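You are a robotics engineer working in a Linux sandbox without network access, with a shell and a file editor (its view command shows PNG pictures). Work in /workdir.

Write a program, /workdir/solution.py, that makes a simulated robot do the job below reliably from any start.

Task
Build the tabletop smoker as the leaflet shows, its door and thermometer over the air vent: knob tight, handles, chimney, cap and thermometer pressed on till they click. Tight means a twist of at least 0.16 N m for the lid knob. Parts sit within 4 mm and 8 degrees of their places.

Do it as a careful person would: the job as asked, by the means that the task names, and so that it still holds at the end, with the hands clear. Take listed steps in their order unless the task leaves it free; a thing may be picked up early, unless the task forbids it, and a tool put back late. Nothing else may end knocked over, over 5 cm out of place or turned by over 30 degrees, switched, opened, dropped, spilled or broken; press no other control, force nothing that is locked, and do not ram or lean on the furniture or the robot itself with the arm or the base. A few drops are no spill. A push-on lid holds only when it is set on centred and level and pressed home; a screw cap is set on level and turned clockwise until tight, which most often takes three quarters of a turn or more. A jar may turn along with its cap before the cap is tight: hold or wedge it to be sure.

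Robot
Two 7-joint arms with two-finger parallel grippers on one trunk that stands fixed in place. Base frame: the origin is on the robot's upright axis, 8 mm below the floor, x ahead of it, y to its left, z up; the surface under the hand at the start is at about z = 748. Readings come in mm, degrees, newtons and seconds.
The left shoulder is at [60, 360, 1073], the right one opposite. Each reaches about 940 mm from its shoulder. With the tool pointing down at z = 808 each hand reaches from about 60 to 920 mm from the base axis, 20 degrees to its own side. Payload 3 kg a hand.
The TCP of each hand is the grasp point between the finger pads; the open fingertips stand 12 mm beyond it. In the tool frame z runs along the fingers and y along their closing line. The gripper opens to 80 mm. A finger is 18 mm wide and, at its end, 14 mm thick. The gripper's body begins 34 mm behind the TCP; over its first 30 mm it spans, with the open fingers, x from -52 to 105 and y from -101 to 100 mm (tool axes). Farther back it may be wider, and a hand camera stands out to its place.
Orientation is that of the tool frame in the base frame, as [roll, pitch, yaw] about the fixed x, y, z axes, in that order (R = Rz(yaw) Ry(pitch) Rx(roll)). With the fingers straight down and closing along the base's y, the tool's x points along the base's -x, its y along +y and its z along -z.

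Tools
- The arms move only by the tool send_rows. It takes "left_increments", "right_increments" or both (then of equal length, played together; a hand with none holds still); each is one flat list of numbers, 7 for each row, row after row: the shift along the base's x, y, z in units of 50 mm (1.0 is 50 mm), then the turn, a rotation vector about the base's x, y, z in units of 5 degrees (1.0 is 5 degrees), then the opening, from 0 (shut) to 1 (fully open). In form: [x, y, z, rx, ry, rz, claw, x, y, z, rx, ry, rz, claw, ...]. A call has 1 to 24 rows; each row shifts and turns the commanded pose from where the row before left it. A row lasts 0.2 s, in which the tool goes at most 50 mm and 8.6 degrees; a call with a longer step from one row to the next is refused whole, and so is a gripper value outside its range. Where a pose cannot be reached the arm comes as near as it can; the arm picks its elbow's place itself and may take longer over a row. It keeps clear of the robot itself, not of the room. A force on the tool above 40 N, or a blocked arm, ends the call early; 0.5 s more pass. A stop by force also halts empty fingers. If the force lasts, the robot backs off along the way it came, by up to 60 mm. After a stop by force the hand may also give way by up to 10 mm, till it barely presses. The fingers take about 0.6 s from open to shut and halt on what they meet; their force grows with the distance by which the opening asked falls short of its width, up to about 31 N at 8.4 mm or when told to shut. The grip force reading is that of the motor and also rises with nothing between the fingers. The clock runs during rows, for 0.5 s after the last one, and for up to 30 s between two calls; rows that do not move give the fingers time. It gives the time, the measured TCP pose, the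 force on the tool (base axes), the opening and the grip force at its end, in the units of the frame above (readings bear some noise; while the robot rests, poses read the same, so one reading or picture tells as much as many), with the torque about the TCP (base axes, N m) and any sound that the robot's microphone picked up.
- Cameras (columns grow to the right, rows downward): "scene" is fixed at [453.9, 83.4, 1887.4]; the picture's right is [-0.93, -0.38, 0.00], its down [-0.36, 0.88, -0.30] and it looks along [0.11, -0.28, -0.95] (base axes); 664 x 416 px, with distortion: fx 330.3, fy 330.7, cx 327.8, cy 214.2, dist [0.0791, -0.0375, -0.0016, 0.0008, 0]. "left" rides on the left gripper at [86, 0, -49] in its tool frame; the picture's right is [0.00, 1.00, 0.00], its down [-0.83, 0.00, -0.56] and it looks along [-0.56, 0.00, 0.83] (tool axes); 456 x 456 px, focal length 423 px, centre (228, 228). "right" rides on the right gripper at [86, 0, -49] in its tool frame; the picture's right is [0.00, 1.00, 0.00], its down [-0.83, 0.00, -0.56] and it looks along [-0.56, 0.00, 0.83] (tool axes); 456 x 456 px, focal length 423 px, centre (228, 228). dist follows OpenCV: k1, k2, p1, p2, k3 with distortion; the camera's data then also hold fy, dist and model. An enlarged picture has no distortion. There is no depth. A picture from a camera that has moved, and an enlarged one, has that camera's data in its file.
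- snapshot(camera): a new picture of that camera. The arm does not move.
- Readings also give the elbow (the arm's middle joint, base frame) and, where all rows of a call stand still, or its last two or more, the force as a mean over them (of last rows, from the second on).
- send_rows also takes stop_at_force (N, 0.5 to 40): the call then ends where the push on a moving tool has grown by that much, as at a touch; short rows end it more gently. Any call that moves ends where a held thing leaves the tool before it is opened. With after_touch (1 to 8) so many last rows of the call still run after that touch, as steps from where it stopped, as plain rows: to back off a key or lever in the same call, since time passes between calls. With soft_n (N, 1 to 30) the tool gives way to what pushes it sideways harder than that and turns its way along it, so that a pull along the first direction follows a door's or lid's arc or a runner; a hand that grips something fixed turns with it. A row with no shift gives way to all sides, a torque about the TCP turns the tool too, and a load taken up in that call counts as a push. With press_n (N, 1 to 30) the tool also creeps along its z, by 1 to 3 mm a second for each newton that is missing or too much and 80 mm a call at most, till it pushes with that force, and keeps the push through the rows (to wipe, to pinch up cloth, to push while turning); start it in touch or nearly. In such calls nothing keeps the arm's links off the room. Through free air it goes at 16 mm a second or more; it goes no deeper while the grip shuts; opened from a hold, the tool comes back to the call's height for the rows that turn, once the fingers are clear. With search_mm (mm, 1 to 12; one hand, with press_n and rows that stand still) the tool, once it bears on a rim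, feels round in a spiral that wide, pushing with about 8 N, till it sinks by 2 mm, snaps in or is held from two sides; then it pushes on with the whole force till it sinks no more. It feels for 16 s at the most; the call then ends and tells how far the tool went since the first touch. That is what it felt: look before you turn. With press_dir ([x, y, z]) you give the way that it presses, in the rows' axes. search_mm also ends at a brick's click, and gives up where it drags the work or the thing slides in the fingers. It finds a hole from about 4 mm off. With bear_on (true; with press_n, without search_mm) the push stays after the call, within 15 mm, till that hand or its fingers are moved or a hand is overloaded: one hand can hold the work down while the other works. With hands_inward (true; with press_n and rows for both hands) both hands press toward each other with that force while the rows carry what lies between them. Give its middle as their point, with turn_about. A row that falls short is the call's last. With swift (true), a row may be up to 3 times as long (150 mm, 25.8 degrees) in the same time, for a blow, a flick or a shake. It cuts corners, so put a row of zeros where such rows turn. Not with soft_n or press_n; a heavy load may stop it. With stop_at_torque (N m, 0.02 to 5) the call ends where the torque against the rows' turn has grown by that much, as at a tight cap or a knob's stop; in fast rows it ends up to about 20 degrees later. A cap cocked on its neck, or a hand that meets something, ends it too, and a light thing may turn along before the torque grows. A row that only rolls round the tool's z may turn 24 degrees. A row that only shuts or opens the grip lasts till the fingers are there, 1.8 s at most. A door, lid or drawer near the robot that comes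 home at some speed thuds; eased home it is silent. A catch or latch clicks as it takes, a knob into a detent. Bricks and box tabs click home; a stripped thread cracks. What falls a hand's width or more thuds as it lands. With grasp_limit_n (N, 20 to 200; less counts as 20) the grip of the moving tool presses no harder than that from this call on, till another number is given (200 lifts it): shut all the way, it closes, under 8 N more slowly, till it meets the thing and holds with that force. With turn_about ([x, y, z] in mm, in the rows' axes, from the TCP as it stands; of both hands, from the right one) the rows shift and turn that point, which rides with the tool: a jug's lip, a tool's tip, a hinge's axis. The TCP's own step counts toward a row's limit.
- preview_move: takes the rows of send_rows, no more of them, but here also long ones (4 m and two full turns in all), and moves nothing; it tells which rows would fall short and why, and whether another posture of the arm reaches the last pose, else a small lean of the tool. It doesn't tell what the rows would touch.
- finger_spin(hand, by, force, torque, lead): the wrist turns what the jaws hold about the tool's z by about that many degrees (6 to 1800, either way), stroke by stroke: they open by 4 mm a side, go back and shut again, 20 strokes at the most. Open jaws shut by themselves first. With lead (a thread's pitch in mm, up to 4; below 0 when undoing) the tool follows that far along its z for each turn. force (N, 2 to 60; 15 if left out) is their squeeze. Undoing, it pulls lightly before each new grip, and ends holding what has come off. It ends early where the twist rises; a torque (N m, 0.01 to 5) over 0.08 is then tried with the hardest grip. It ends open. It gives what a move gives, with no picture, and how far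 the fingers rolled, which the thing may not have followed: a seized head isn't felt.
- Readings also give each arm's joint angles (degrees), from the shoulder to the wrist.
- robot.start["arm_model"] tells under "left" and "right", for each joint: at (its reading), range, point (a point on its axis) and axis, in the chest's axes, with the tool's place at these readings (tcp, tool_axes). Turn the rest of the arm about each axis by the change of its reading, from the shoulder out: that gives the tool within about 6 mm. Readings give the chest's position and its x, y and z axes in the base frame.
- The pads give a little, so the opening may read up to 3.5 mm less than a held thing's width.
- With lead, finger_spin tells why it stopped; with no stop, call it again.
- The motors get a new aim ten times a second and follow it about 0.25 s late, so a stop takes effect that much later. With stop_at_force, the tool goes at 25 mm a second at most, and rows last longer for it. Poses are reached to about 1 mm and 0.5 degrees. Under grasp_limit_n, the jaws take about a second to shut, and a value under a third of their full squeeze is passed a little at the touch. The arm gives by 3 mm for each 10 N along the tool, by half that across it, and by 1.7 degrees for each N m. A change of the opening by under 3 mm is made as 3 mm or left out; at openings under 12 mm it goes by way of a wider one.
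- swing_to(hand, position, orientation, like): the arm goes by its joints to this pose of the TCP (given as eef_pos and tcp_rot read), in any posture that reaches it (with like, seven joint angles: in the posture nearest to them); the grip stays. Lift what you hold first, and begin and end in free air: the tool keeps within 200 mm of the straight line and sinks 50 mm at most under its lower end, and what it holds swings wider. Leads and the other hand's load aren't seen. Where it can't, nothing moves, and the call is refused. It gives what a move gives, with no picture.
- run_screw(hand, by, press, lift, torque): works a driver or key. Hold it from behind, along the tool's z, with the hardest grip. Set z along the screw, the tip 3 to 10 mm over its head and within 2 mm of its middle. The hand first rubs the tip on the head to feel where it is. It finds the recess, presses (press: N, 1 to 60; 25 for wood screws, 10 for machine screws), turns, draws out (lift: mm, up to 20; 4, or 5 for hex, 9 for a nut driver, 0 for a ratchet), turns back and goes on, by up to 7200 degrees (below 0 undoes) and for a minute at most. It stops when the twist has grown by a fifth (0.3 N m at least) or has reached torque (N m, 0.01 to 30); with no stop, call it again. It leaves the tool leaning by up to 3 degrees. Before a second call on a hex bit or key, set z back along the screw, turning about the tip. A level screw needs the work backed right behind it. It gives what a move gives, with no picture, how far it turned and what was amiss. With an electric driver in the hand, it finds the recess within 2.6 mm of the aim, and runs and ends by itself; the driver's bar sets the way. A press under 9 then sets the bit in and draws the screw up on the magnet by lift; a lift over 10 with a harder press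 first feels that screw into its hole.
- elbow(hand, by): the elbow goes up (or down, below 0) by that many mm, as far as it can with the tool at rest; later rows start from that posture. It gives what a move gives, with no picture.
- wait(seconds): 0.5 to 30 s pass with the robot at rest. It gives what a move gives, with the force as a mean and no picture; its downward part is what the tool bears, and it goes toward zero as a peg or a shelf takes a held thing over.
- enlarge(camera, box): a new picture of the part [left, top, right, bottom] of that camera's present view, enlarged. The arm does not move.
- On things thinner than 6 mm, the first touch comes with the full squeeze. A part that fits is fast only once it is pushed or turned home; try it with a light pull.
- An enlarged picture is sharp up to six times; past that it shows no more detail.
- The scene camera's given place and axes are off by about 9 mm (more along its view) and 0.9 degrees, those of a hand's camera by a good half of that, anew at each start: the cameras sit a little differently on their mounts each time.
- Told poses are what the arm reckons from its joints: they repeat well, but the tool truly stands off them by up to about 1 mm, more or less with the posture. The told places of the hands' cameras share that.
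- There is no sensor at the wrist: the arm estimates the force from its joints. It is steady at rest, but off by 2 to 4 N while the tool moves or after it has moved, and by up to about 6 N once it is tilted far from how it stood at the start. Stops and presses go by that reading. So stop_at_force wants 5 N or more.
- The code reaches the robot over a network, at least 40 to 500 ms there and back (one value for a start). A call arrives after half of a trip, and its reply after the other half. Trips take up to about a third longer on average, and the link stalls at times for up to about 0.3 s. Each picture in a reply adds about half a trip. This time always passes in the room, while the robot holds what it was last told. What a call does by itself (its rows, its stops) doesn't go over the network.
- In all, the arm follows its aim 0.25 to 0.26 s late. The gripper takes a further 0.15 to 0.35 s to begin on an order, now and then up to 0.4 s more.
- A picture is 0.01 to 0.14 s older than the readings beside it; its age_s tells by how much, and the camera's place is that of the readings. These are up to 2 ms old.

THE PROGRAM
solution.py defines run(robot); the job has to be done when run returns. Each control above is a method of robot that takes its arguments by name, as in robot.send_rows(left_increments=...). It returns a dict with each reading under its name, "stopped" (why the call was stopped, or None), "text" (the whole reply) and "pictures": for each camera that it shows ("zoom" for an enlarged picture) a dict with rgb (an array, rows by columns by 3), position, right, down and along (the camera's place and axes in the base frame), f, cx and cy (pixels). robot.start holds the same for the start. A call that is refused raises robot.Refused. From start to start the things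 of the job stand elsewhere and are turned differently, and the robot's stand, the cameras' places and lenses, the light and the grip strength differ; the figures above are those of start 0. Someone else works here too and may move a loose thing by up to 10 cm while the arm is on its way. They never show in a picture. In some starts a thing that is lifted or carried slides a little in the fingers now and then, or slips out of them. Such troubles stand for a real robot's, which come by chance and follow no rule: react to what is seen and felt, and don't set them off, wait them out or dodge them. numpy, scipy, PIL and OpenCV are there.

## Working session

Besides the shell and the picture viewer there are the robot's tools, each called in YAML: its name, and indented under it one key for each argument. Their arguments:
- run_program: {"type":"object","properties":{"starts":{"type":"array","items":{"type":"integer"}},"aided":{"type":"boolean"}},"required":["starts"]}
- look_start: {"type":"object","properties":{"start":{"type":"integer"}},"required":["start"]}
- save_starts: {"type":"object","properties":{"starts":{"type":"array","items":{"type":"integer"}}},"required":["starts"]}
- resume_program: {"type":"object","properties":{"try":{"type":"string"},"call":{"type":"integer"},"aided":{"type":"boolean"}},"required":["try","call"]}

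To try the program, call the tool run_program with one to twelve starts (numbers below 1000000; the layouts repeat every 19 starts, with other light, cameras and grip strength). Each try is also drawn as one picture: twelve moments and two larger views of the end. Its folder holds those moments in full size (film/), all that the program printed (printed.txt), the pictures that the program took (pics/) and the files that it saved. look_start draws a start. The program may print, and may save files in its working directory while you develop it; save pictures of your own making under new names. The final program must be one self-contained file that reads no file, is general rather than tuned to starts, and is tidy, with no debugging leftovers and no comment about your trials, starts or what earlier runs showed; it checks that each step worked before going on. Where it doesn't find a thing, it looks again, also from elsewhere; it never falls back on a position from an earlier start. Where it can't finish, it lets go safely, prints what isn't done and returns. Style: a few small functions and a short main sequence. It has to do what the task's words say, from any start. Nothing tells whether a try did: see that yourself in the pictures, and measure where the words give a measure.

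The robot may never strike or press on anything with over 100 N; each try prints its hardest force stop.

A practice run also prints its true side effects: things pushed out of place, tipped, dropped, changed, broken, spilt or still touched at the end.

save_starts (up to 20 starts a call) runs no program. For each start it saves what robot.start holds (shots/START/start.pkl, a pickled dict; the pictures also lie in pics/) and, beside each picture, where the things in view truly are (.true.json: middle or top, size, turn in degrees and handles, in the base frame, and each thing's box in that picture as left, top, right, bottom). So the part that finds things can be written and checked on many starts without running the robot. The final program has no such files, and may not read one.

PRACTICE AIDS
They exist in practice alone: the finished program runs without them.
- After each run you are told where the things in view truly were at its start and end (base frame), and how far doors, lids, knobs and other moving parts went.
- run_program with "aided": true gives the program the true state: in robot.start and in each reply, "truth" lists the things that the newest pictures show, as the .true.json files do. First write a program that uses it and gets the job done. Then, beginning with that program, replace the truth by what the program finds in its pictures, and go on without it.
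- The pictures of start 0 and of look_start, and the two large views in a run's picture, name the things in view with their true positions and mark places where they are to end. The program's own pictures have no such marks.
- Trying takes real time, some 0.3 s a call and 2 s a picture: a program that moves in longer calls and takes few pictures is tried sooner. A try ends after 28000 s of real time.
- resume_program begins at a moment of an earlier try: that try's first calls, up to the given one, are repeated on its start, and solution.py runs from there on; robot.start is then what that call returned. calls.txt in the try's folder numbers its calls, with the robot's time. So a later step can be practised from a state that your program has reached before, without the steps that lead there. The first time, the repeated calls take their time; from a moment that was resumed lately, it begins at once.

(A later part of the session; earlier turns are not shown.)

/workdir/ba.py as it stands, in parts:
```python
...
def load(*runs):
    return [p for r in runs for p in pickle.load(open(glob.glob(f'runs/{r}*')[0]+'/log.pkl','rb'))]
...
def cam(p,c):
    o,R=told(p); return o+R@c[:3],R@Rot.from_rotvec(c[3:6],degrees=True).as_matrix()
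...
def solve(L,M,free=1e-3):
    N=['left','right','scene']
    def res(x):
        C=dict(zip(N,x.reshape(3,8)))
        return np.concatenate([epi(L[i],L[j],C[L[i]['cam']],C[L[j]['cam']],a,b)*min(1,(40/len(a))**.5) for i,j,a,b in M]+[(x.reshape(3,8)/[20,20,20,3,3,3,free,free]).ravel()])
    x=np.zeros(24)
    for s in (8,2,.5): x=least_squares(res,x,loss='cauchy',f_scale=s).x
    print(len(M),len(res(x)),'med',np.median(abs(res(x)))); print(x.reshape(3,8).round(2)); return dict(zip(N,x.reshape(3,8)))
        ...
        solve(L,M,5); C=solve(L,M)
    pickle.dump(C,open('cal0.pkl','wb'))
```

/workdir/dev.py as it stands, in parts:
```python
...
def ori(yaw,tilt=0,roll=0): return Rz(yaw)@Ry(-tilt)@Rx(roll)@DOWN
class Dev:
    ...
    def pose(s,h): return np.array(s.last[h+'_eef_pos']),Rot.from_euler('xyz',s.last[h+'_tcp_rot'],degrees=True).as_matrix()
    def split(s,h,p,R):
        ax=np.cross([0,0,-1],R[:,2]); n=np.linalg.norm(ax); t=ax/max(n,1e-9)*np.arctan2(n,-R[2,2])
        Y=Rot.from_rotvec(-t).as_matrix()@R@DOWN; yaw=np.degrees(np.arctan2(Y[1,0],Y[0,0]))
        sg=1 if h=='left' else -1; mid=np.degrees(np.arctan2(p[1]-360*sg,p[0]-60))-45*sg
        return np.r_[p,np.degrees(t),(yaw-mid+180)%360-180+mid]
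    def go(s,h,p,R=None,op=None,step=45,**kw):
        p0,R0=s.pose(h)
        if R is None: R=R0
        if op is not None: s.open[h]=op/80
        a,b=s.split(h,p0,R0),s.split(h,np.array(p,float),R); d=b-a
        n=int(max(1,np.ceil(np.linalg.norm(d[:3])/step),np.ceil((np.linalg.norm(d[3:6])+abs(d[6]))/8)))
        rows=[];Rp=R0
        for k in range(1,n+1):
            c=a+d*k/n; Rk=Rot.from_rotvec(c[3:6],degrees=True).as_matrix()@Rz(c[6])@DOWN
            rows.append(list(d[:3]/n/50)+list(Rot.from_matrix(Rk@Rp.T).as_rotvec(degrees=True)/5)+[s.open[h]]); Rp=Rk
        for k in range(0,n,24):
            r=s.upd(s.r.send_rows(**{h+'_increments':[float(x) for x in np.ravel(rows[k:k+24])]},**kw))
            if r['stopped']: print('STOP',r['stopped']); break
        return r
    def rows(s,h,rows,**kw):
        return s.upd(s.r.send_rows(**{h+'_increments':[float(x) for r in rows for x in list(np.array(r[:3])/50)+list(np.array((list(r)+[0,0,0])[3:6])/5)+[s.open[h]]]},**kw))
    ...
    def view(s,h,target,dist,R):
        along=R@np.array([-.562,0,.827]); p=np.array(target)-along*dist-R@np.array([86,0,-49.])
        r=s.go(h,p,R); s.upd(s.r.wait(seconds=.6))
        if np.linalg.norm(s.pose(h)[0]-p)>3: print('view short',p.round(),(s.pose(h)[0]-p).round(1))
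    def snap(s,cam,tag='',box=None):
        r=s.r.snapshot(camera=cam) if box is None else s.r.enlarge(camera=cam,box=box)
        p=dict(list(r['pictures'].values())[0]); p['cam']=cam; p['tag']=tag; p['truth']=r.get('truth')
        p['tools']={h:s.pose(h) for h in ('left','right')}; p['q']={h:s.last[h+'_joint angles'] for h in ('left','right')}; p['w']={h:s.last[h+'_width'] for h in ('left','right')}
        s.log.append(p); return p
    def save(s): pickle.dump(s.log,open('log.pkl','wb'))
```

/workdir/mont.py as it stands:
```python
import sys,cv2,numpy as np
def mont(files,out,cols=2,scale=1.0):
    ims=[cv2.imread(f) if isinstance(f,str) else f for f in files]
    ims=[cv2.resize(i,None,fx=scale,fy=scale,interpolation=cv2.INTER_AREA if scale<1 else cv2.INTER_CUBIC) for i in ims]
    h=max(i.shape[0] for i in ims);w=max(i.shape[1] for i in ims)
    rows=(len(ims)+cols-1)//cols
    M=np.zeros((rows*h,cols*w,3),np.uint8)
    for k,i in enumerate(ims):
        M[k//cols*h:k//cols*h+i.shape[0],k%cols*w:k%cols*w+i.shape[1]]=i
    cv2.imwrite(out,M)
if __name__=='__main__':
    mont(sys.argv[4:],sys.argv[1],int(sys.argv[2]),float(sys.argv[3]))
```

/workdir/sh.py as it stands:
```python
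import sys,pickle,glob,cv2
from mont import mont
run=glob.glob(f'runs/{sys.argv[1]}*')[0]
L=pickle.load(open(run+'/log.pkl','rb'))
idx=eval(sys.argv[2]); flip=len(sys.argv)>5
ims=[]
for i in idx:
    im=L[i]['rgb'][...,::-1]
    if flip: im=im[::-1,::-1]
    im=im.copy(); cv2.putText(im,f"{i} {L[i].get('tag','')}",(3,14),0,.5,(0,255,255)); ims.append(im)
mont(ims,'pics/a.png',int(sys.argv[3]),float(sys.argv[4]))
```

View /workdir/pics/a.png

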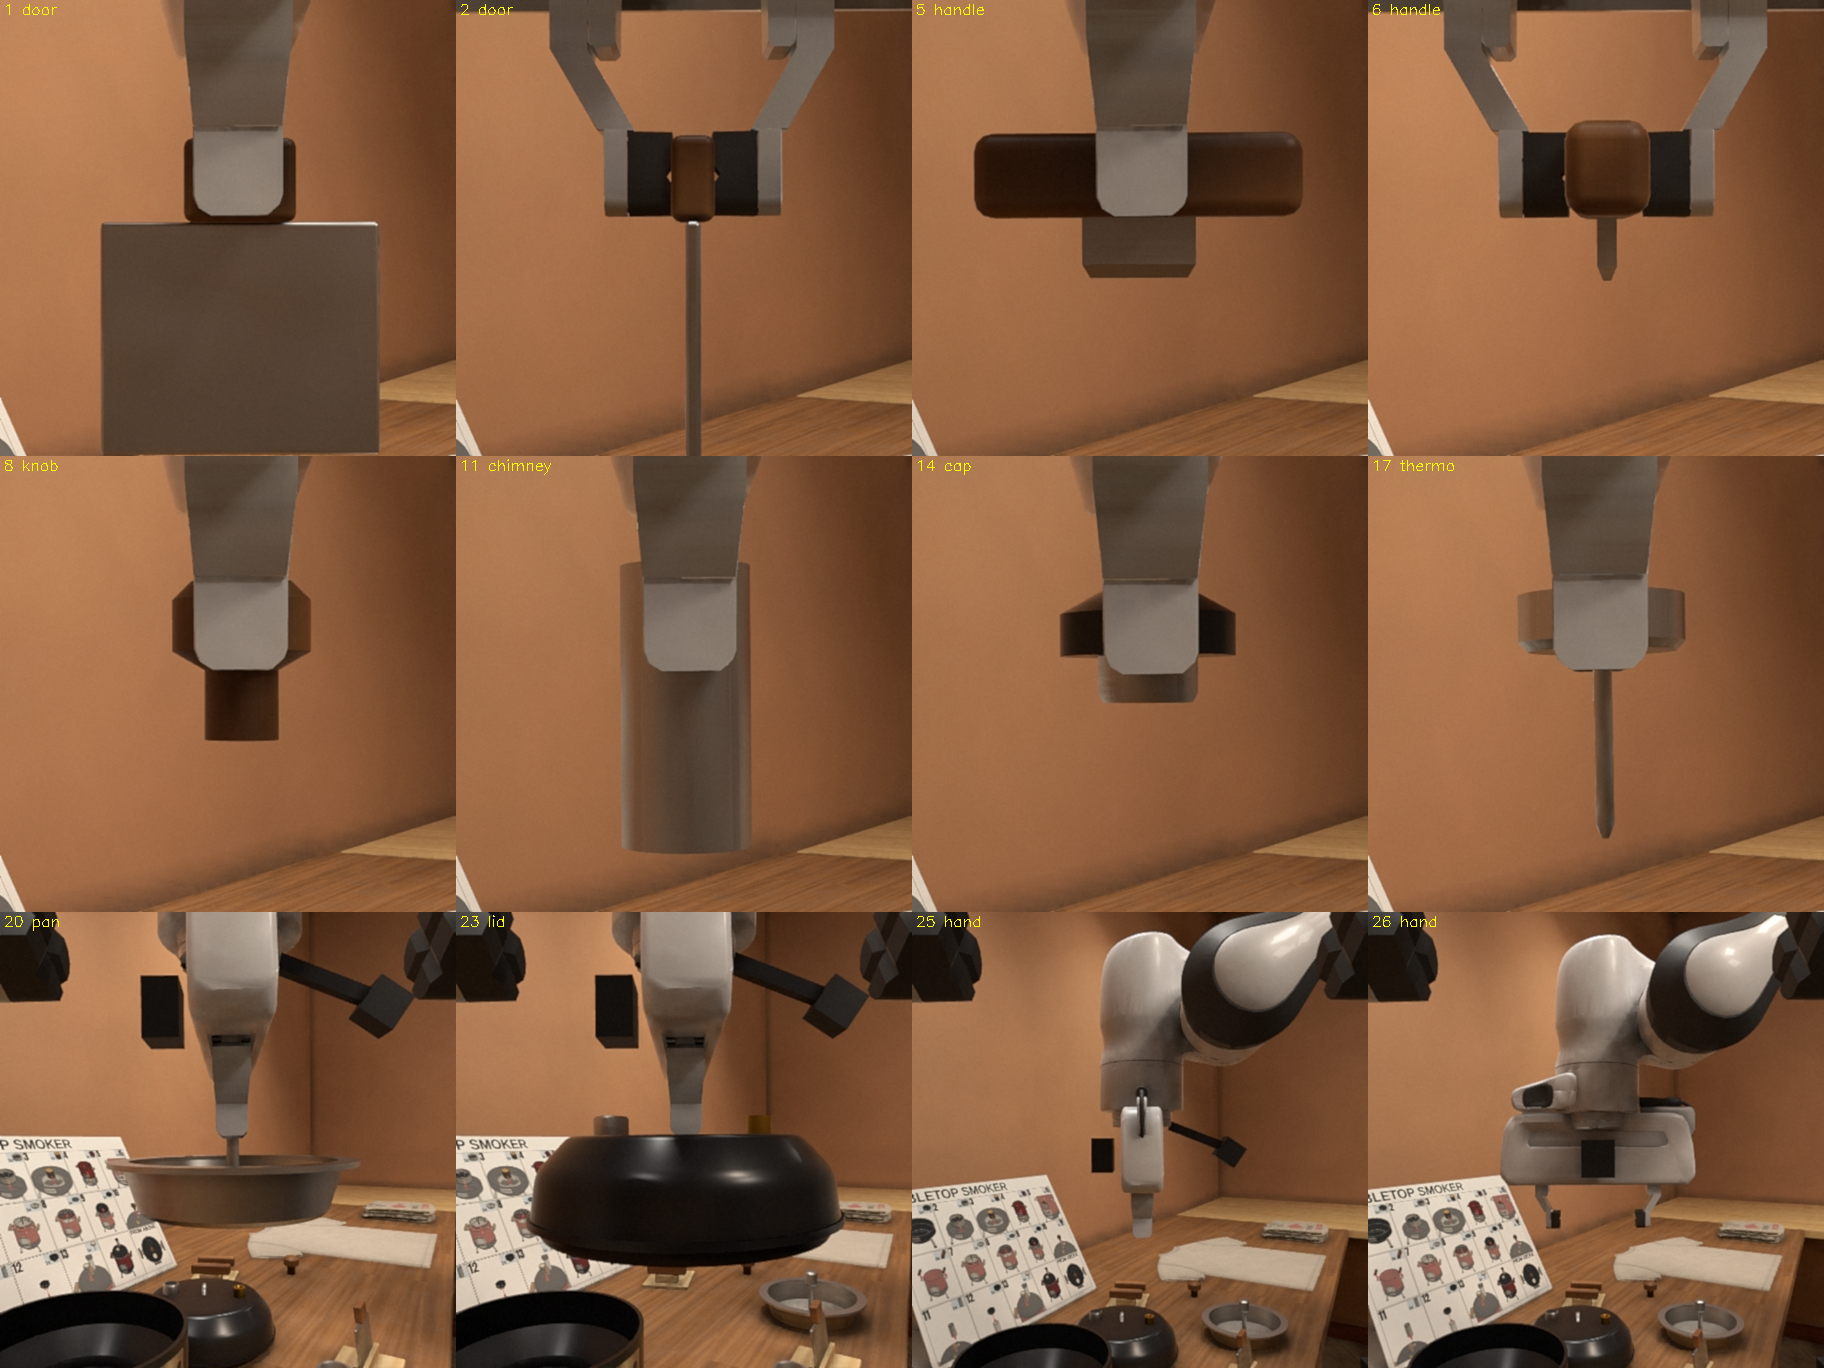

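```bash
cd /workdir
cat > tri.py <<'E'
from ba import *
C=pickle.load(open('cal0.pkl','rb'))
def Rz(a): return Rot.from_euler('z',a,degrees=True).as_matrix()
def proj(p,P):
    o,R=cam(p,C[p['cam']]); q=(P-o)@R; return q[...,:2]/q[...,2:]*p['f']+[p['cx']-.5,p['cy']-.5]
def rect(p,org,yaw,axes,u,v,w,s=4,grid=10):
    "plane picture in part frame: axes='xy' (w=z) etc"
    U,V=np.meshgrid(np.arange(u[0],u[1],1/s),np.arange(v[1],v[0],-1/s))
    P=np.full(U.shape+(3,),float(w)); P[...,'xyz'.index(axes[0])]=U; P[...,'xyz'.index(axes[1])]=V
    uv=proj(p,P@Rz(yaw).T+org).astype(np.float32)
    im=cv2.remap(p['rgb'][...,::-1].copy(),uv[...,0],uv[...,1],cv2.INTER_CUBIC); im=(255*(im/255.)**.65).astype(np.uint8)
    for a in range(int(np.ceil(u[0]/grid))*grid,int(u[1]),grid):
        cv2.putText(im,str(a),(int((a-u[0])*s)-8,10),0,.35,(0,255,255))
        for b in range(int(np.ceil(v[0]/grid))*grid,int(v[1]),grid):
            cv2.circle(im,(int((a-u[0])*s),int((v[1]-b)*s)),1,(0,255,0),-1); cv2.putText(im,str(b),(0,int((v[1]-b)*s)+4),0,.35,(0,255,255))
    return im
def radial(ps,org,rr,zz,s=4,off=(0,0)):
    "mean edge strength of circles (r,z) about an axis"
    R_,Z=np.meshgrid(np.arange(*rr,1/s),np.arange(zz[1],zz[0],-1/s)); acc=np.zeros(R_.shape); n=np.zeros(R_.shape)
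    for p in ps:
        g=cv2.GaussianBlur(np.sqrt(p['rgb'].astype(np.float32)+4),(0,0),.6); gx=cv2.Sobel(g,-1,1,0)/8; gy=cv2.Sobel(g,-1,0,1)/8
        for a in np.radians(np.arange(0,360,9)):
            P=np.dstack([R_*np.cos(a),R_*np.sin(a),Z])+org; uv=proj(p,P).astype(np.float32); t=proj(p,P+[-np.sin(a),np.cos(a),0])-uv; t/=np.linalg.norm(t,axis=2,keepdims=True)
            X=cv2.remap(gx,uv[...,0],uv[...,1],1);Y=cv2.remap(gy,uv[...,0],uv[...,1],1)
            e=np.linalg.norm(X*t[...,1:]-Y*t[...,:1],axis=2); e2=np.linalg.norm(X*t[...,:1]+Y*t[...,1:],axis=2)
            acc+=np.maximum(e-2*e2,0)/(e+.6); n+=((uv>0)&(uv<p['rgb'].shape[1::-1])).all(2)
    A=acc/np.maximum(n,1)
    from scipy.ndimage import maximum_filter
    pk=np.argwhere((A==maximum_filter(A,2*s-1))); pk=sorted(pk,key=lambda k:-A[tuple(k)])[:12]
    return A,[(round(float(R_[tuple(k)]),2),round(float(Z[tuple(k)]),2),round(float(A[tuple(k)]),2)) for k in pk]
def sees(L,P,m=40): 
    out=[]
    for p in L:
        uv=proj(p,np.array(P,float)); o,R=cam(p,C[p['cam']])
        if (uv>m).all() and (uv<np.array(p['rgb'].shape[1::-1])-m).all() and (P-o)@R[:,2]>0: out.append(p)
    return out
def circle(ps,x0):
    from scipy.optimize import minimize
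    G=[]
    for p in ps:
        g=cv2.GaussianBlur(np.sqrt(p['rgb'].astype(np.float32)+4),(0,0),.8); G.append(np.sqrt((cv2.Sobel(g,-1,1,0)**2+cv2.Sobel(g,-1,0,1)**2).sum(2))/8)
    a=np.radians(np.arange(0,360,3))
    def f(x):
        P=np.c_[np.cos(a)*x[3],np.sin(a)*x[3],0*a]+x[:3]; t=0
        for p,g in zip(ps,G):
            uv=proj(p,P).astype(np.float32)[None]; e=cv2.remap(g,uv[...,0],uv[...,1],cv2.INTER_CUBIC); t+=(e/(e+1)).mean()
        return -t/len(ps)
    x0=np.array(x0,float); r=minimize(f,x0,method='Nelder-Mead',options=dict(initial_simplex=np.r_[[x0],x0+np.eye(4)*.8])); return r.x.round(2),round(-r.fun,2)
L=[p for p in load('003','004','005') if 'dist' not in p]
E
cat > t2.py <<'E'
from tri import *
for name,x0,rr,zz in [('barrel',[905.3,-171.8,880,88],(70,96),(-3,136)),('bowl',[647,-296.5,848,88],(40,95),(35,104)),('pan',[337,-559,778,73.5],(2,78),(-3,68)),('basket',[643,-78,790,50],(15,54),(-3,46)),
   ('chunk',[516,-114,784,17.5],(10,22),(-3,40)),('dial',[467,-231,810,18],(10,22),(40,66)),('chimney',[437,-284,818,13.5],(5,18),(5,74)),('cap',[410,-334,777,19],(5,24),(5,40)),('grate',[705,111,750,84],(70,90),(-3,12)),('lid',[553,-492,758,91],(50,95),(-3,64)),('knob',[402,-750,778,15],(3,18),(-3,38))]:
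    ps=sees(L,np.array(x0[:3]))[:12]; x,sc=circle(ps,x0); print(name,len(ps),x,sc)
    print('  ',radial(ps,[x[0],x[1],748],rr,zz,3)[1][:9])
E
time python3 t2.py
```

```text
barrel 12 [ 904.96 -169.82  880.58   88.05] 0.58
   [(88.0, 132.67, 0.59), (88.33, -2.33, 0.18), (92.0, 3.33, 0.14), (91.0, 2.0, 0.14), (92.33, 9.33, 0.14), (76.33, 121.0, 0.14), (93.0, 12.67, 0.14), (94.0, 12.0, 0.14), (92.33, 5.67, 0.14)]
bowl 5 [ 647.03 -296.67  848.29   86.61] 0.62
   [(86.67, 100.0, 0.64), (90.33, 99.67, 0.59), (52.0, 39.33, 0.48), (54.33, 47.67, 0.47), (53.67, 49.67, 0.45), (60.33, 39.33, 0.43), (55.33, 44.0, 0.42), (58.67, 45.67, 0.41), (55.33, 36.67, 0.4)]
pan 3 [ 336.78 -559.88  779.33   75.47] 0.62
   [(75.33, 31.67, 0.68), (62.67, 31.0, 0.54), (56.0, 2.0, 0.52), (54.67, 5.33, 0.5), (7.0, 64.67, 0.47), (9.0, 62.33, 0.46), (56.67, -2.67, 0.39), (77.67, 19.33, 0.37), (77.67, 20.67, 0.37)]
basket 11 [643.33 -78.65 789.96  49.74] 0.62
   [(46.0, 43.33, 0.42), (49.0, 39.67, 0.35), (50.33, 43.0, 0.34), (47.67, 45.67, 0.31), (21.67, 15.33, 0.31), (21.0, 11.0, 0.3), (22.0, 9.0, 0.29), (41.33, 20.67, 0.22), (40.67, 21.67, 0.22)]
chunk 12 [ 516.29 -114.03  784.66   16.94] 0.65
   [(17.0, 36.67, 0.65), (18.33, 2.33, 0.35), (14.0, 37.67, 0.22), (13.33, 36.67, 0.22), (13.33, 39.0, 0.21), (12.67, 33.33, 0.2), (10.33, 38.33, 0.18), (11.67, 39.33, 0.18), (10.33, 36.33, 0.18)]
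dial 8 [ 467.33 -231.98  810.6    17.86] 0.6
   [(17.67, 62.67, 0.61), (16.67, 51.67, 0.18), (18.33, 53.0, 0.18), (15.67, 50.33, 0.18), (21.67, 56.67, 0.15), (11.0, 56.67, 0.13), (18.33, 49.33, 0.12), (11.67, 40.67, 0.12), (13.0, 43.0, 0.12)]
chimney 7 [ 437.12 -284.23  818.5    14.42] 0.62
   [(11.67, 70.33, 0.74), (14.33, 70.67, 0.6), (13.67, 9.33, 0.23), (5.0, 62.67, 0.12), (14.0, 55.67, 0.12), (9.33, 53.67, 0.11), (10.0, 57.33, 0.11), (8.0, 50.33, 0.11), (14.0, 51.0, 0.1)]
cap 7 [ 409.67 -334.33  777.03   18.72] 0.68
   [(18.67, 28.67, 0.59), (18.67, 20.0, 0.31), (19.0, 21.0, 0.31), (19.33, 10.33, 0.28), (15.67, 15.67, 0.21), (23.0, 20.33, 0.19), (11.0, 6.33, 0.15), (23.67, 15.67, 0.15), (12.0, 8.33, 0.15)]
grate 9 [704.83 110.56 750.84  83.52] 0.54
   [(84.0, 3.33, 0.45), (82.0, 0.33, 0.43), (82.67, 5.0, 0.42), (81.67, 4.33, 0.42), (80.67, 2.67, 0.39), (84.0, -1.0, 0.36), (76.0, 8.67, 0.22), (73.67, 10.33, 0.2), (76.0, 5.67, 0.19)]
lid 7 [ 553.21 -492.68  757.86   92.32] 0.36
   [(68.0, 56.33, 0.41), (66.67, 57.33, 0.39), (92.33, 9.67, 0.35), (92.0, 12.33, 0.34), (86.33, 35.0, 0.33), (85.67, 37.0, 0.33), (91.33, 15.67, 0.31), (93.67, 6.0, 0.28), (93.67, 5.0, 0.28)]
knob 2 [ 401.38 -750.61  778.59   14.89] 0.4
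   [(7.67, 1.33, 0.36), (14.67, 30.67, 0.3), (12.67, 29.67, 0.28), (14.0, 20.0, 0.25), (11.67, 4.0, 0.23), (9.33, 16.67, 0.19), (7.0, 9.33, 0.15), (3.0, 23.0, 0.15), (7.33, 7.0, 0.15)]
real	0m7.361s
user	0m7.423s
sys	0m0.092s
```

```bash
cd /workdir; cat > t3.py <<'E'
from tri import *
from mont import mont
B=load('005'); org=np.array([905,-169.9,748.4]); yaw=-54
ims=[rect(B[13],org,yaw,'xy',(-112,-78),(-42,42),56,8,5),rect(B[15],org,yaw,'xy',(-112,-78),(-42,42),56,8,5),rect(B[16],org,yaw,'xy',(-112,-78),(-42,42),56,8,5),rect(B[3],org,yaw,'xy',(-112,-78),(-42,42),56,8,5)]
a=np.hstack(ims)
b=np.vstack([np.hstack([rect(B[i],org,yaw,'xy',(-21,21),v,108,8,5) for i in ii]) for v,ii in (((83,125),(9,16)),((-125,-83),(3,16)))])
c=np.hstack([rect(B[11],org,yaw,'yz',(-45,45),(-5,70),-103,6),rect(B[11],org,yaw,'yz',(-125,125),(-8,142),0,3,20)])
top=np.hstack([a,b]); c=np.pad(c,((0,0),(0,top.shape[1]-c.shape[1]),(0,0)))
cv2.imwrite('pics/a.png',np.vstack([top,c]))
E
python3 t3.py
```

```text
(no output)
```

View /workdir/pics/a.png

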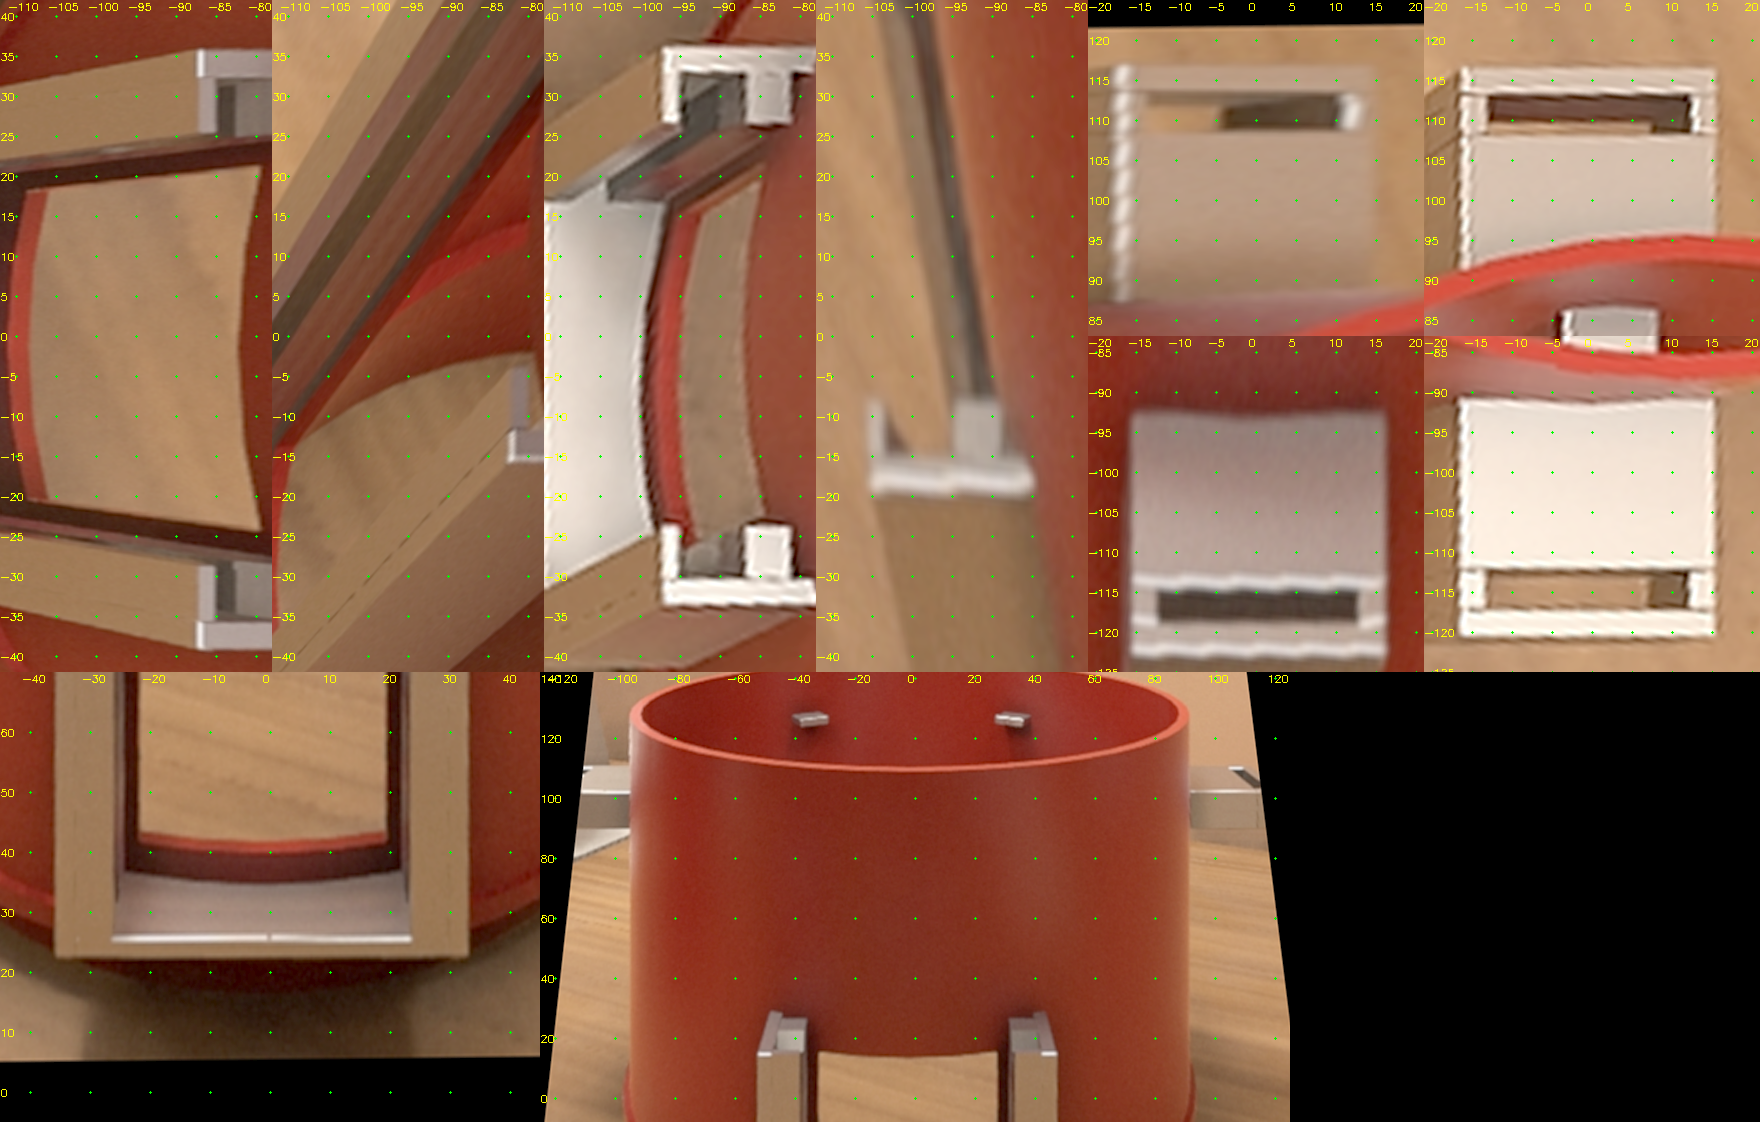

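```bash
cd /workdir; cat > t4.py <<'E'
from tri import *
B=load('005'); org=np.array([905,-169.9,748.4]); yaw=-54
def tri(obs,org,yaw):
    A=0;b=0;rs=[]
    for p,P in obs:
        o=Rz(yaw).T@(cam(p,C[p['cam']])[0]-org); d=np.array(P)-o; d/=np.linalg.norm(d); M=np.eye(3)-np.outer(d,d); A=A+M; b=b+M@o; rs.append((M,o))
    x=np.linalg.solve(A,b); return x.round(2),[round(float(np.linalg.norm(M@(x-o))),2) for M,o in rs]
print(tri([(B[13],(-87.3,36,56)),(B[16],(-97.3,36.3,56))],org,yaw))
print(tri([(B[13],(-87.4,-39,56)),(B[16],(-97.2,-33.5,56)),(B[15],(-82.4,-15.6,56)),(B[3],(-105.3,-19.7,56))],org,yaw))
print(tri([(B[3],(-16,-123,108)),(B[16],(-15.7,-120.4,108))],org,yaw),tri([(B[3],(16.3,-123,108)),(B[16],(15.3,-120.4,108))],org,yaw))
print(tri([(B[9],(-17.7,117,108)),(B[16],(-15.3,116.6,108))],org,yaw),tri([(B[9],(14.5,117,108)),(B[16],(15.7,116.6,108))],org,yaw))
A=load('003');D=load('006');E=load('004')
ob=np.array([647,-296.7,748.4]); ol=np.array([553.2,-492.6,748.4]); os=np.array([415,-323,748.4])
r1=np.hstack([rect(A[14],ob,-29,'yz',(-40,40),(60,105),-89,5),rect(B[16],org,yaw,'xy',(-107,-77),(18,40.5),73,10,5),rect(B[16],org,yaw,'xy',(-107,-77),(-40.5,-18),73,10,5),rect(B[18],ol,-10,'xy',(-60,65),(-22.5,22.5),68,5)])
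r2=np.hstack([rect(D[27],ob,-60,'yz',(-110,110),(-25,125),0,2.5,20),rect(D[23],np.array([520,-199,951]),-90,'yz',(-100,100),(-10,83.75),0,4)])
r3=np.hstack([rect(B[19],os,-119,'xy',(-130,130),(-40,40),10,3),rect(A[1],os,-119,'xz',(-130,130),(0,80),0,3)])
r4=np.hstack([rect(D[20],np.array([519,-200,961.5]),-90,'yz',(-80,80),(-10,70),0,3),rect(E[9],np.array([704.8,110.6,748.4]),-19,'yz',(-30,30),(-8,40),0,5),rect(E[7],np.array([704.8,110.6,748.4]),-19,'xy',(-90,90),(-30,30),3,4)])
W=max(r.shape[1] for r in (r1,r2,r3,r4))
cv2.imwrite('pics/a.png',np.vstack([np.pad(r,((0,0),(0,W-r.shape[1]),(0,0))) for r in (r1,r2,r3,r4)]))
for x0 in ([553.2+45*.985,-492.6-45*.174,816,10],[553.2-45*.985,-492.6+45*.174,818,7.5]): 
    x=circle(A[5:9]+[B[18]],x0); print(x,Rz(-10).T@(x[0][:3]-ol))
E
python3 t4.py
```

```text
(array([-102.53,   32.92,   71.3 ]), [0.16, 0.16])
(array([-101.76,  -35.85,   70.14]), [0.24, 0.28, 0.67, 0.77])
(array([ -15.31, -120.39,  105.85]), [0.53, 0.53]) (array([  16.88, -120.09,  105.07]), [0.18, 0.18])
(array([-14.11, 117.48, 105.33]), [0.02, 0.02]) (array([ 16.33, 117.13, 106.73]), [0.11, 0.11])
(array([ 597.48, -500.52,  816.47,   10.4 ]), np.float64(0.68)) [44.98258087 -0.1105361  68.07      ]
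(array([ 507.81, -484.66,  816.55,    7.83]), np.float64(0.75)) [-4.60791904e+01 -6.25172254e-02  6.81500000e+01]
```

View /workdir/pics/a.png

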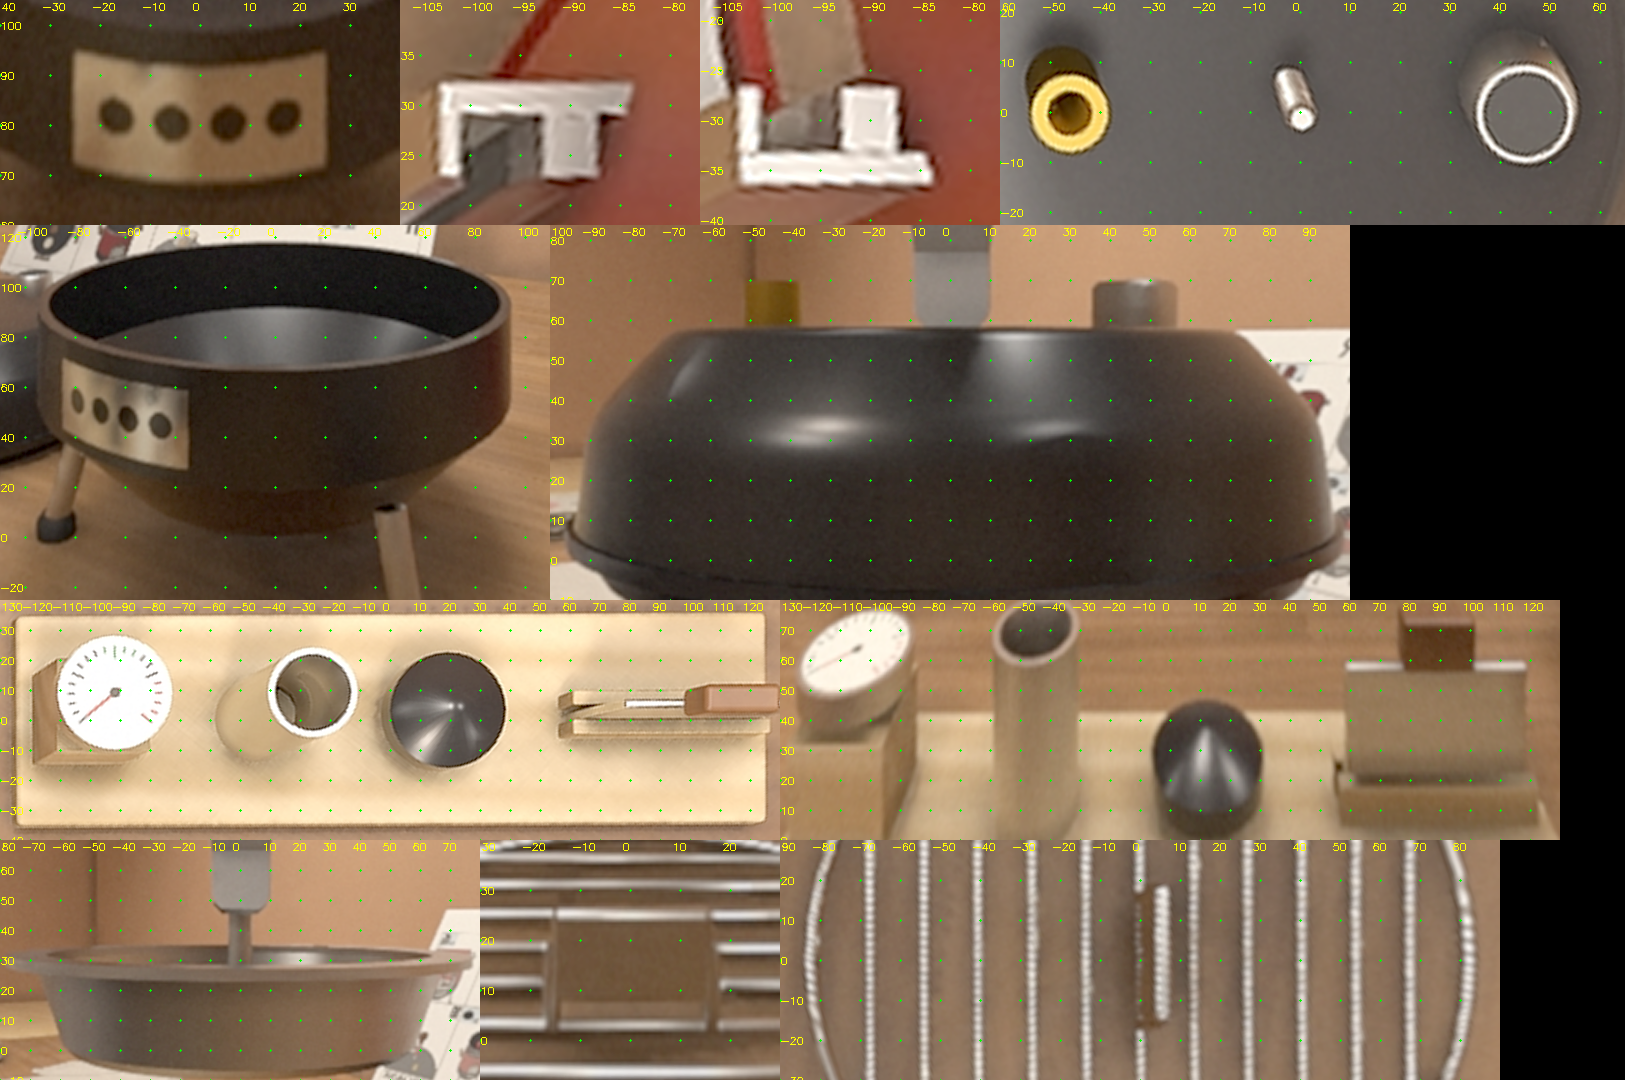

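```bash
cd /workdir; cat >> dev.py <<'E'
    def tr(s,*names,cam='scene',box=None):
        q=s.snap(cam,names[0],box)
        for x in q['truth']:
            if any(n in x['name'] for n in names): print('   TRUE',x['name'],x['centre'],x['yaw']+90,x['tilt'],x['foot_top_z'])
    def s(s,h,tag=''):
        l=s.last; print(tag,l[h+'_eef_pos'],'F',l[h+'_ft_force'],'T',l[h+'_ft_torque'],'w',l[h+'_width'],[x[:150] for x in l['text'].split('\n') if not x.startswith(('left_','right_','chest','clock','stopped in')) and 'joints allow' not in x])
    def pick(s,h,p,R,op,up=1050):
        p=np.array(p,float); s.go(h,[p[0],p[1],up],R,op); s.go(h,p+[0,0,40],R); s.go(h,p+[0,0,20],R); s.go(h,p,R,stop_at_force=8); s.s(h,'at')
        s.open[h]=0; s.rows(h,[[0,0,0]]*3); s.rows(h,[[0,0,10]]*5); s.go(h,[p[0],p[1],up],R); s.s(h,'lifted')
    def over(s,h,p,R,dz,up=1050):
        p=np.array(p,float); s.go(h,[p[0],p[1],up],R,step=30); s.go(h,p+[0,0,dz+3],R,step=30); s.go(h,p+[0,0,dz],R)
    def leave(s,h,op,up=1050):
        s.open[h]=op/80; s.rows(h,[[0,0,0]]*3); p,R=s.pose(h); s.go(h,p-R[:,2]*30,step=10); p,R=s.pose(h); s.go(h,[p[0],p[1],up])
E
sed -i "s/print('STOP',r\['stopped'\])/print('STOP',r['stopped'][:75])/" dev.py
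cat dev.py > solution.py; cat >> solution.py <<'E'
def run(robot):
    d=Dev(robot); t=time.time(); h='right'; Z=748.4; Y=-29
    B=lambda x,y,z: np.array([647,-296.7,Z])+Rz(Y)@[x,y,z]
    d.view('left',B(0,0,130),480,ori(-70,15))
    d.pick(h,[643.3,-78.6-48.5,Z+40],ori(0),20)
    p=B(0,-48.5,79); d.over(h,p,ori(Y),20); d.go(h,p-[0,0,5],ori(Y),stop_at_force=6); d.s(h,'basket'); d.leave(h,16); d.tr('basket','bowl',cam='left')
    d.pick(h,[516.3,-114,Z+36],ori(0),55)
    p=B(0,0,77); d.over(h,p,ori(Y),30); d.go(h,p-[0,0,5],ori(Y),stop_at_force=6); d.s(h,'chunk'); d.leave(h,48); d.tr('chunk',cam='left')
    d.pick(h,np.array([904.3,-171.4,Z])+Rz(-54)@[-88.5,0,125],ori(-54+90),24)
    d.tr('barrel',cam='left')
    p=B(-88.5,0,213); d.over(h,p,ori(Y+90),25); d.tr('barrel',cam='left'); d.go(h,p-[0,0,5],ori(Y+90),stop_at_force=10); d.s(h,'barrel'); d.leave(h,24); d.tr('barrel','bowl',cam='left')
    d.pick(h,[372,-399,Z+70],ori(-29,45),50)
    p=B(-98,0,88+25+60); d.over(h,p,ori(Y,45),55); d.tr('door',cam='left',box=[150,130,330,310]); d.snap(h); d.go(h,p-[0,0,5],ori(Y,45),stop_at_force=6); d.s(h,'door'); d.tr('door','bowl',cam='left')
    d.save(); print(time.time()-t)
E
```

```text
(no output)
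```

run_program:
  starts: [0]
  aided: true

```text
start 0: the program ran to its end; ended at 93 s after 63 calls; force stops 1, the hardest at 49 N; side effects: none; picture: runs/007_start0/film.png
truly, at the start (base frame, mm): fire bowl middle [650.0, -298.0, 798.0], turned -119.0 degrees; charcoal basket middle [643.0, -78.0, 769.0], turned -129.0 degrees; hickory chunk middle [516.0, -114.0, 766.0], turned -111.0 degrees; smoker barrel middle [901.0, -166.0, 814.0], turned -144.0 degrees; fire door middle [372.0, -399.0, 792.0], turned -119.0 degrees; water pan middle [337.0, -559.0, 780.0], turned -125.0 degrees; cooking grate middle [705.0, 111.0, 761.0], turned -109.0 degrees; smoker lid middle [553.0, -492.0, 783.0], turned -100.0 degrees; side handle middle [552.0, -691.0, 771.0], turned -99.0 degrees; side handle middle [544.0, -741.0, 771.0], turned -99.0 degrees; chimney middle [437.0, -284.0, 788.0], turned -119.0 degrees; chimney cap middle [410.0, -334.0, 772.0], turned -119.0 degrees; lid thermometer middle [467.0, -231.0, 784.0], turned -119.0 degrees; parts stand middle [415.0, -323.0, 771.0], turned -119.0 degrees
truly, at the end (base frame, mm): fire bowl middle [650.0, -298.0, 798.0], turned -119.0 degrees; charcoal basket middle [643.0, -78.0, 769.0], turned -129.0 degrees; smoker barrel middle [901.0, -166.0, 814.0], turned -144.0 degrees; fire door middle [372.0, -399.0, 792.0], turned -119.0 degrees; water pan middle [337.0, -559.0, 780.0], turned -125.0 degrees; cooking grate middle [705.0, 111.0, 761.0], turned -109.0 degrees; smoker lid middle [553.0, -492.0, 783.0], turned -100.0 degrees; side handle middle [552.0, -691.0, 771.0], turned -99.0 degrees; side handle middle [544.0, -741.0, 771.0], turned -99.0 degrees; lid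 knob middle [402.0, -750.0, 765.0], turned 135.0 degrees; chimney middle [437.0, -284.0, 788.0], turned -119.0 degrees; chimney cap middle [410.0, -334.0, 772.0], turned -119.0 degrees; lid thermometer middle [467.0, -231.0, 784.0], turned -119.0 degrees; parts stand middle [415.0, -323.0, 771.0], turned -119.0 degrees
1] T [-0.08, -0.16, 0.1] w 0.0 []
   TRUE fire bowl [650.0, -298.0, 798.0] -29.0 0 [748.0, 848.0]
   TRUE charcoal basket [643.0, -78.0, 769.0] -39.0 0 [748.0, 790.0]
at [519.6, -119.0, 1039.1] F [13.2, -3.2, -3.9] T [0.12, 1.47, -0.59] w 55.0 ['right hand out of reach, approached as far as the arm can: row 1 (row 1: the arm would meet the other arm; short by 42.0 mm and 0.0 degrees)', 'the right wrist leant on something, up to 7 N']
lifted [519.8, -112.9, 1051.8] F [3.6, -5.7, 3.6] T [0.8, 0.34, -0.01] w 0.0 ['the right wrist leant on something, up to 4 N', 'stops so far: 1, the hardest at 49 N']
chunk [646.6, -296.0, 820.1] F [0.3, -0.6, 0.8] T [-0.02, 0.04, 0.07] w 0.0 ['stops so far: 1, the hardest at 49 N']
at [795.3, -153.4, 1038.4] F [1.0, 0.3, 1.1] T [-0.07, 0.07, 0.09] w 24.0 ['right hand out of reach, approached as far as the arm can: row 1 (row 1: joint 1 at its end (1 is at the shoulder); short by 33.0 mm and 3.0 degrees)', 'stops so far: 1, the hardest at 49 N']
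lifted [795.4, -153.9, 1042.7] F [-0.3, 0.1, -1.2] T [-0.02, -0.06, 0.18] w 0.0 ['right hand out of reach, approached as far as the arm can: row 1 (row 1: joint 1 at its end (1 is at the shoulder); short by 26.0 mm and 5.0 degrees)', 'stops so far: 1, the hardest at 49 N']
   TRUE smoker barrel [901.0, -166.0, 814.0] -54.0 0 [748.0, 880.0]
   TRUE smoker barrel [901.0, -166.0, 814.0] -54.0 0 [748.0, 880.0]
barrel [569.4, -253.7, 956.6] F [0.0, -0.4, 1.0] T [0.01, -0.02, 0.13] w 0.0 ['stops so far: 1, the hardest at 49 N']
   TRUE fire bowl [650.0, -298.0, 798.0] -29.0 0 [748.0, 848.0]
   TRUE smoker barrel [901.0, -166.0, 814.0] -54.0 0 [748.0, 880.0]
at [401.0, -378.5, 1050.1] F [1.5, 0.4, 0.5] T [-0.02, 0.05, 0.03] w 49.9 ["right hand out of reach, approached as far as the arm can: row 1 (row 1: the arm would meet the robot's body; short by 39.0 mm and 2.0 degrees)", 'stops so far: 1, the hardest at 49 N']
lifted [386.7, -387.6, 1077.0] F [2.8, 0.4, 1.1] T [0.05, 0.31, -0.1] w 0.0 ["right hand out of reach, approached as far as the arm can: row 2 (row 2: the arm would meet the robot's body; short by 12.0 mm and 3.0 degrees)", 'stops so far: 1, the hardest at 49 N']
   TRUE fire door [372.0, -399.0, 792.0] -29.0 3 [758.0, 826.0]
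door [561.4, -249.3, 916.7] F [2.1, -0.7, 2.2] T [0.22, 0.4, 0.16] w 0.0 ['stops so far: 1, the hardest at 49 N']
   TRUE fire bowl [650.0, -298.0, 798.0] -29.0 0 [748.0, 848.0]
   TRUE fire door [372.0, -399.0, 792.0] -29.0 3 [758.0, 826.0]
79.41625237464905
```

```bash
cd /workdir; python3 sh.py 007 "range(8)" 4 .9 f; tail -1 runs/007*/calls.txt
```

```text
63 92.7 s snapshot
```

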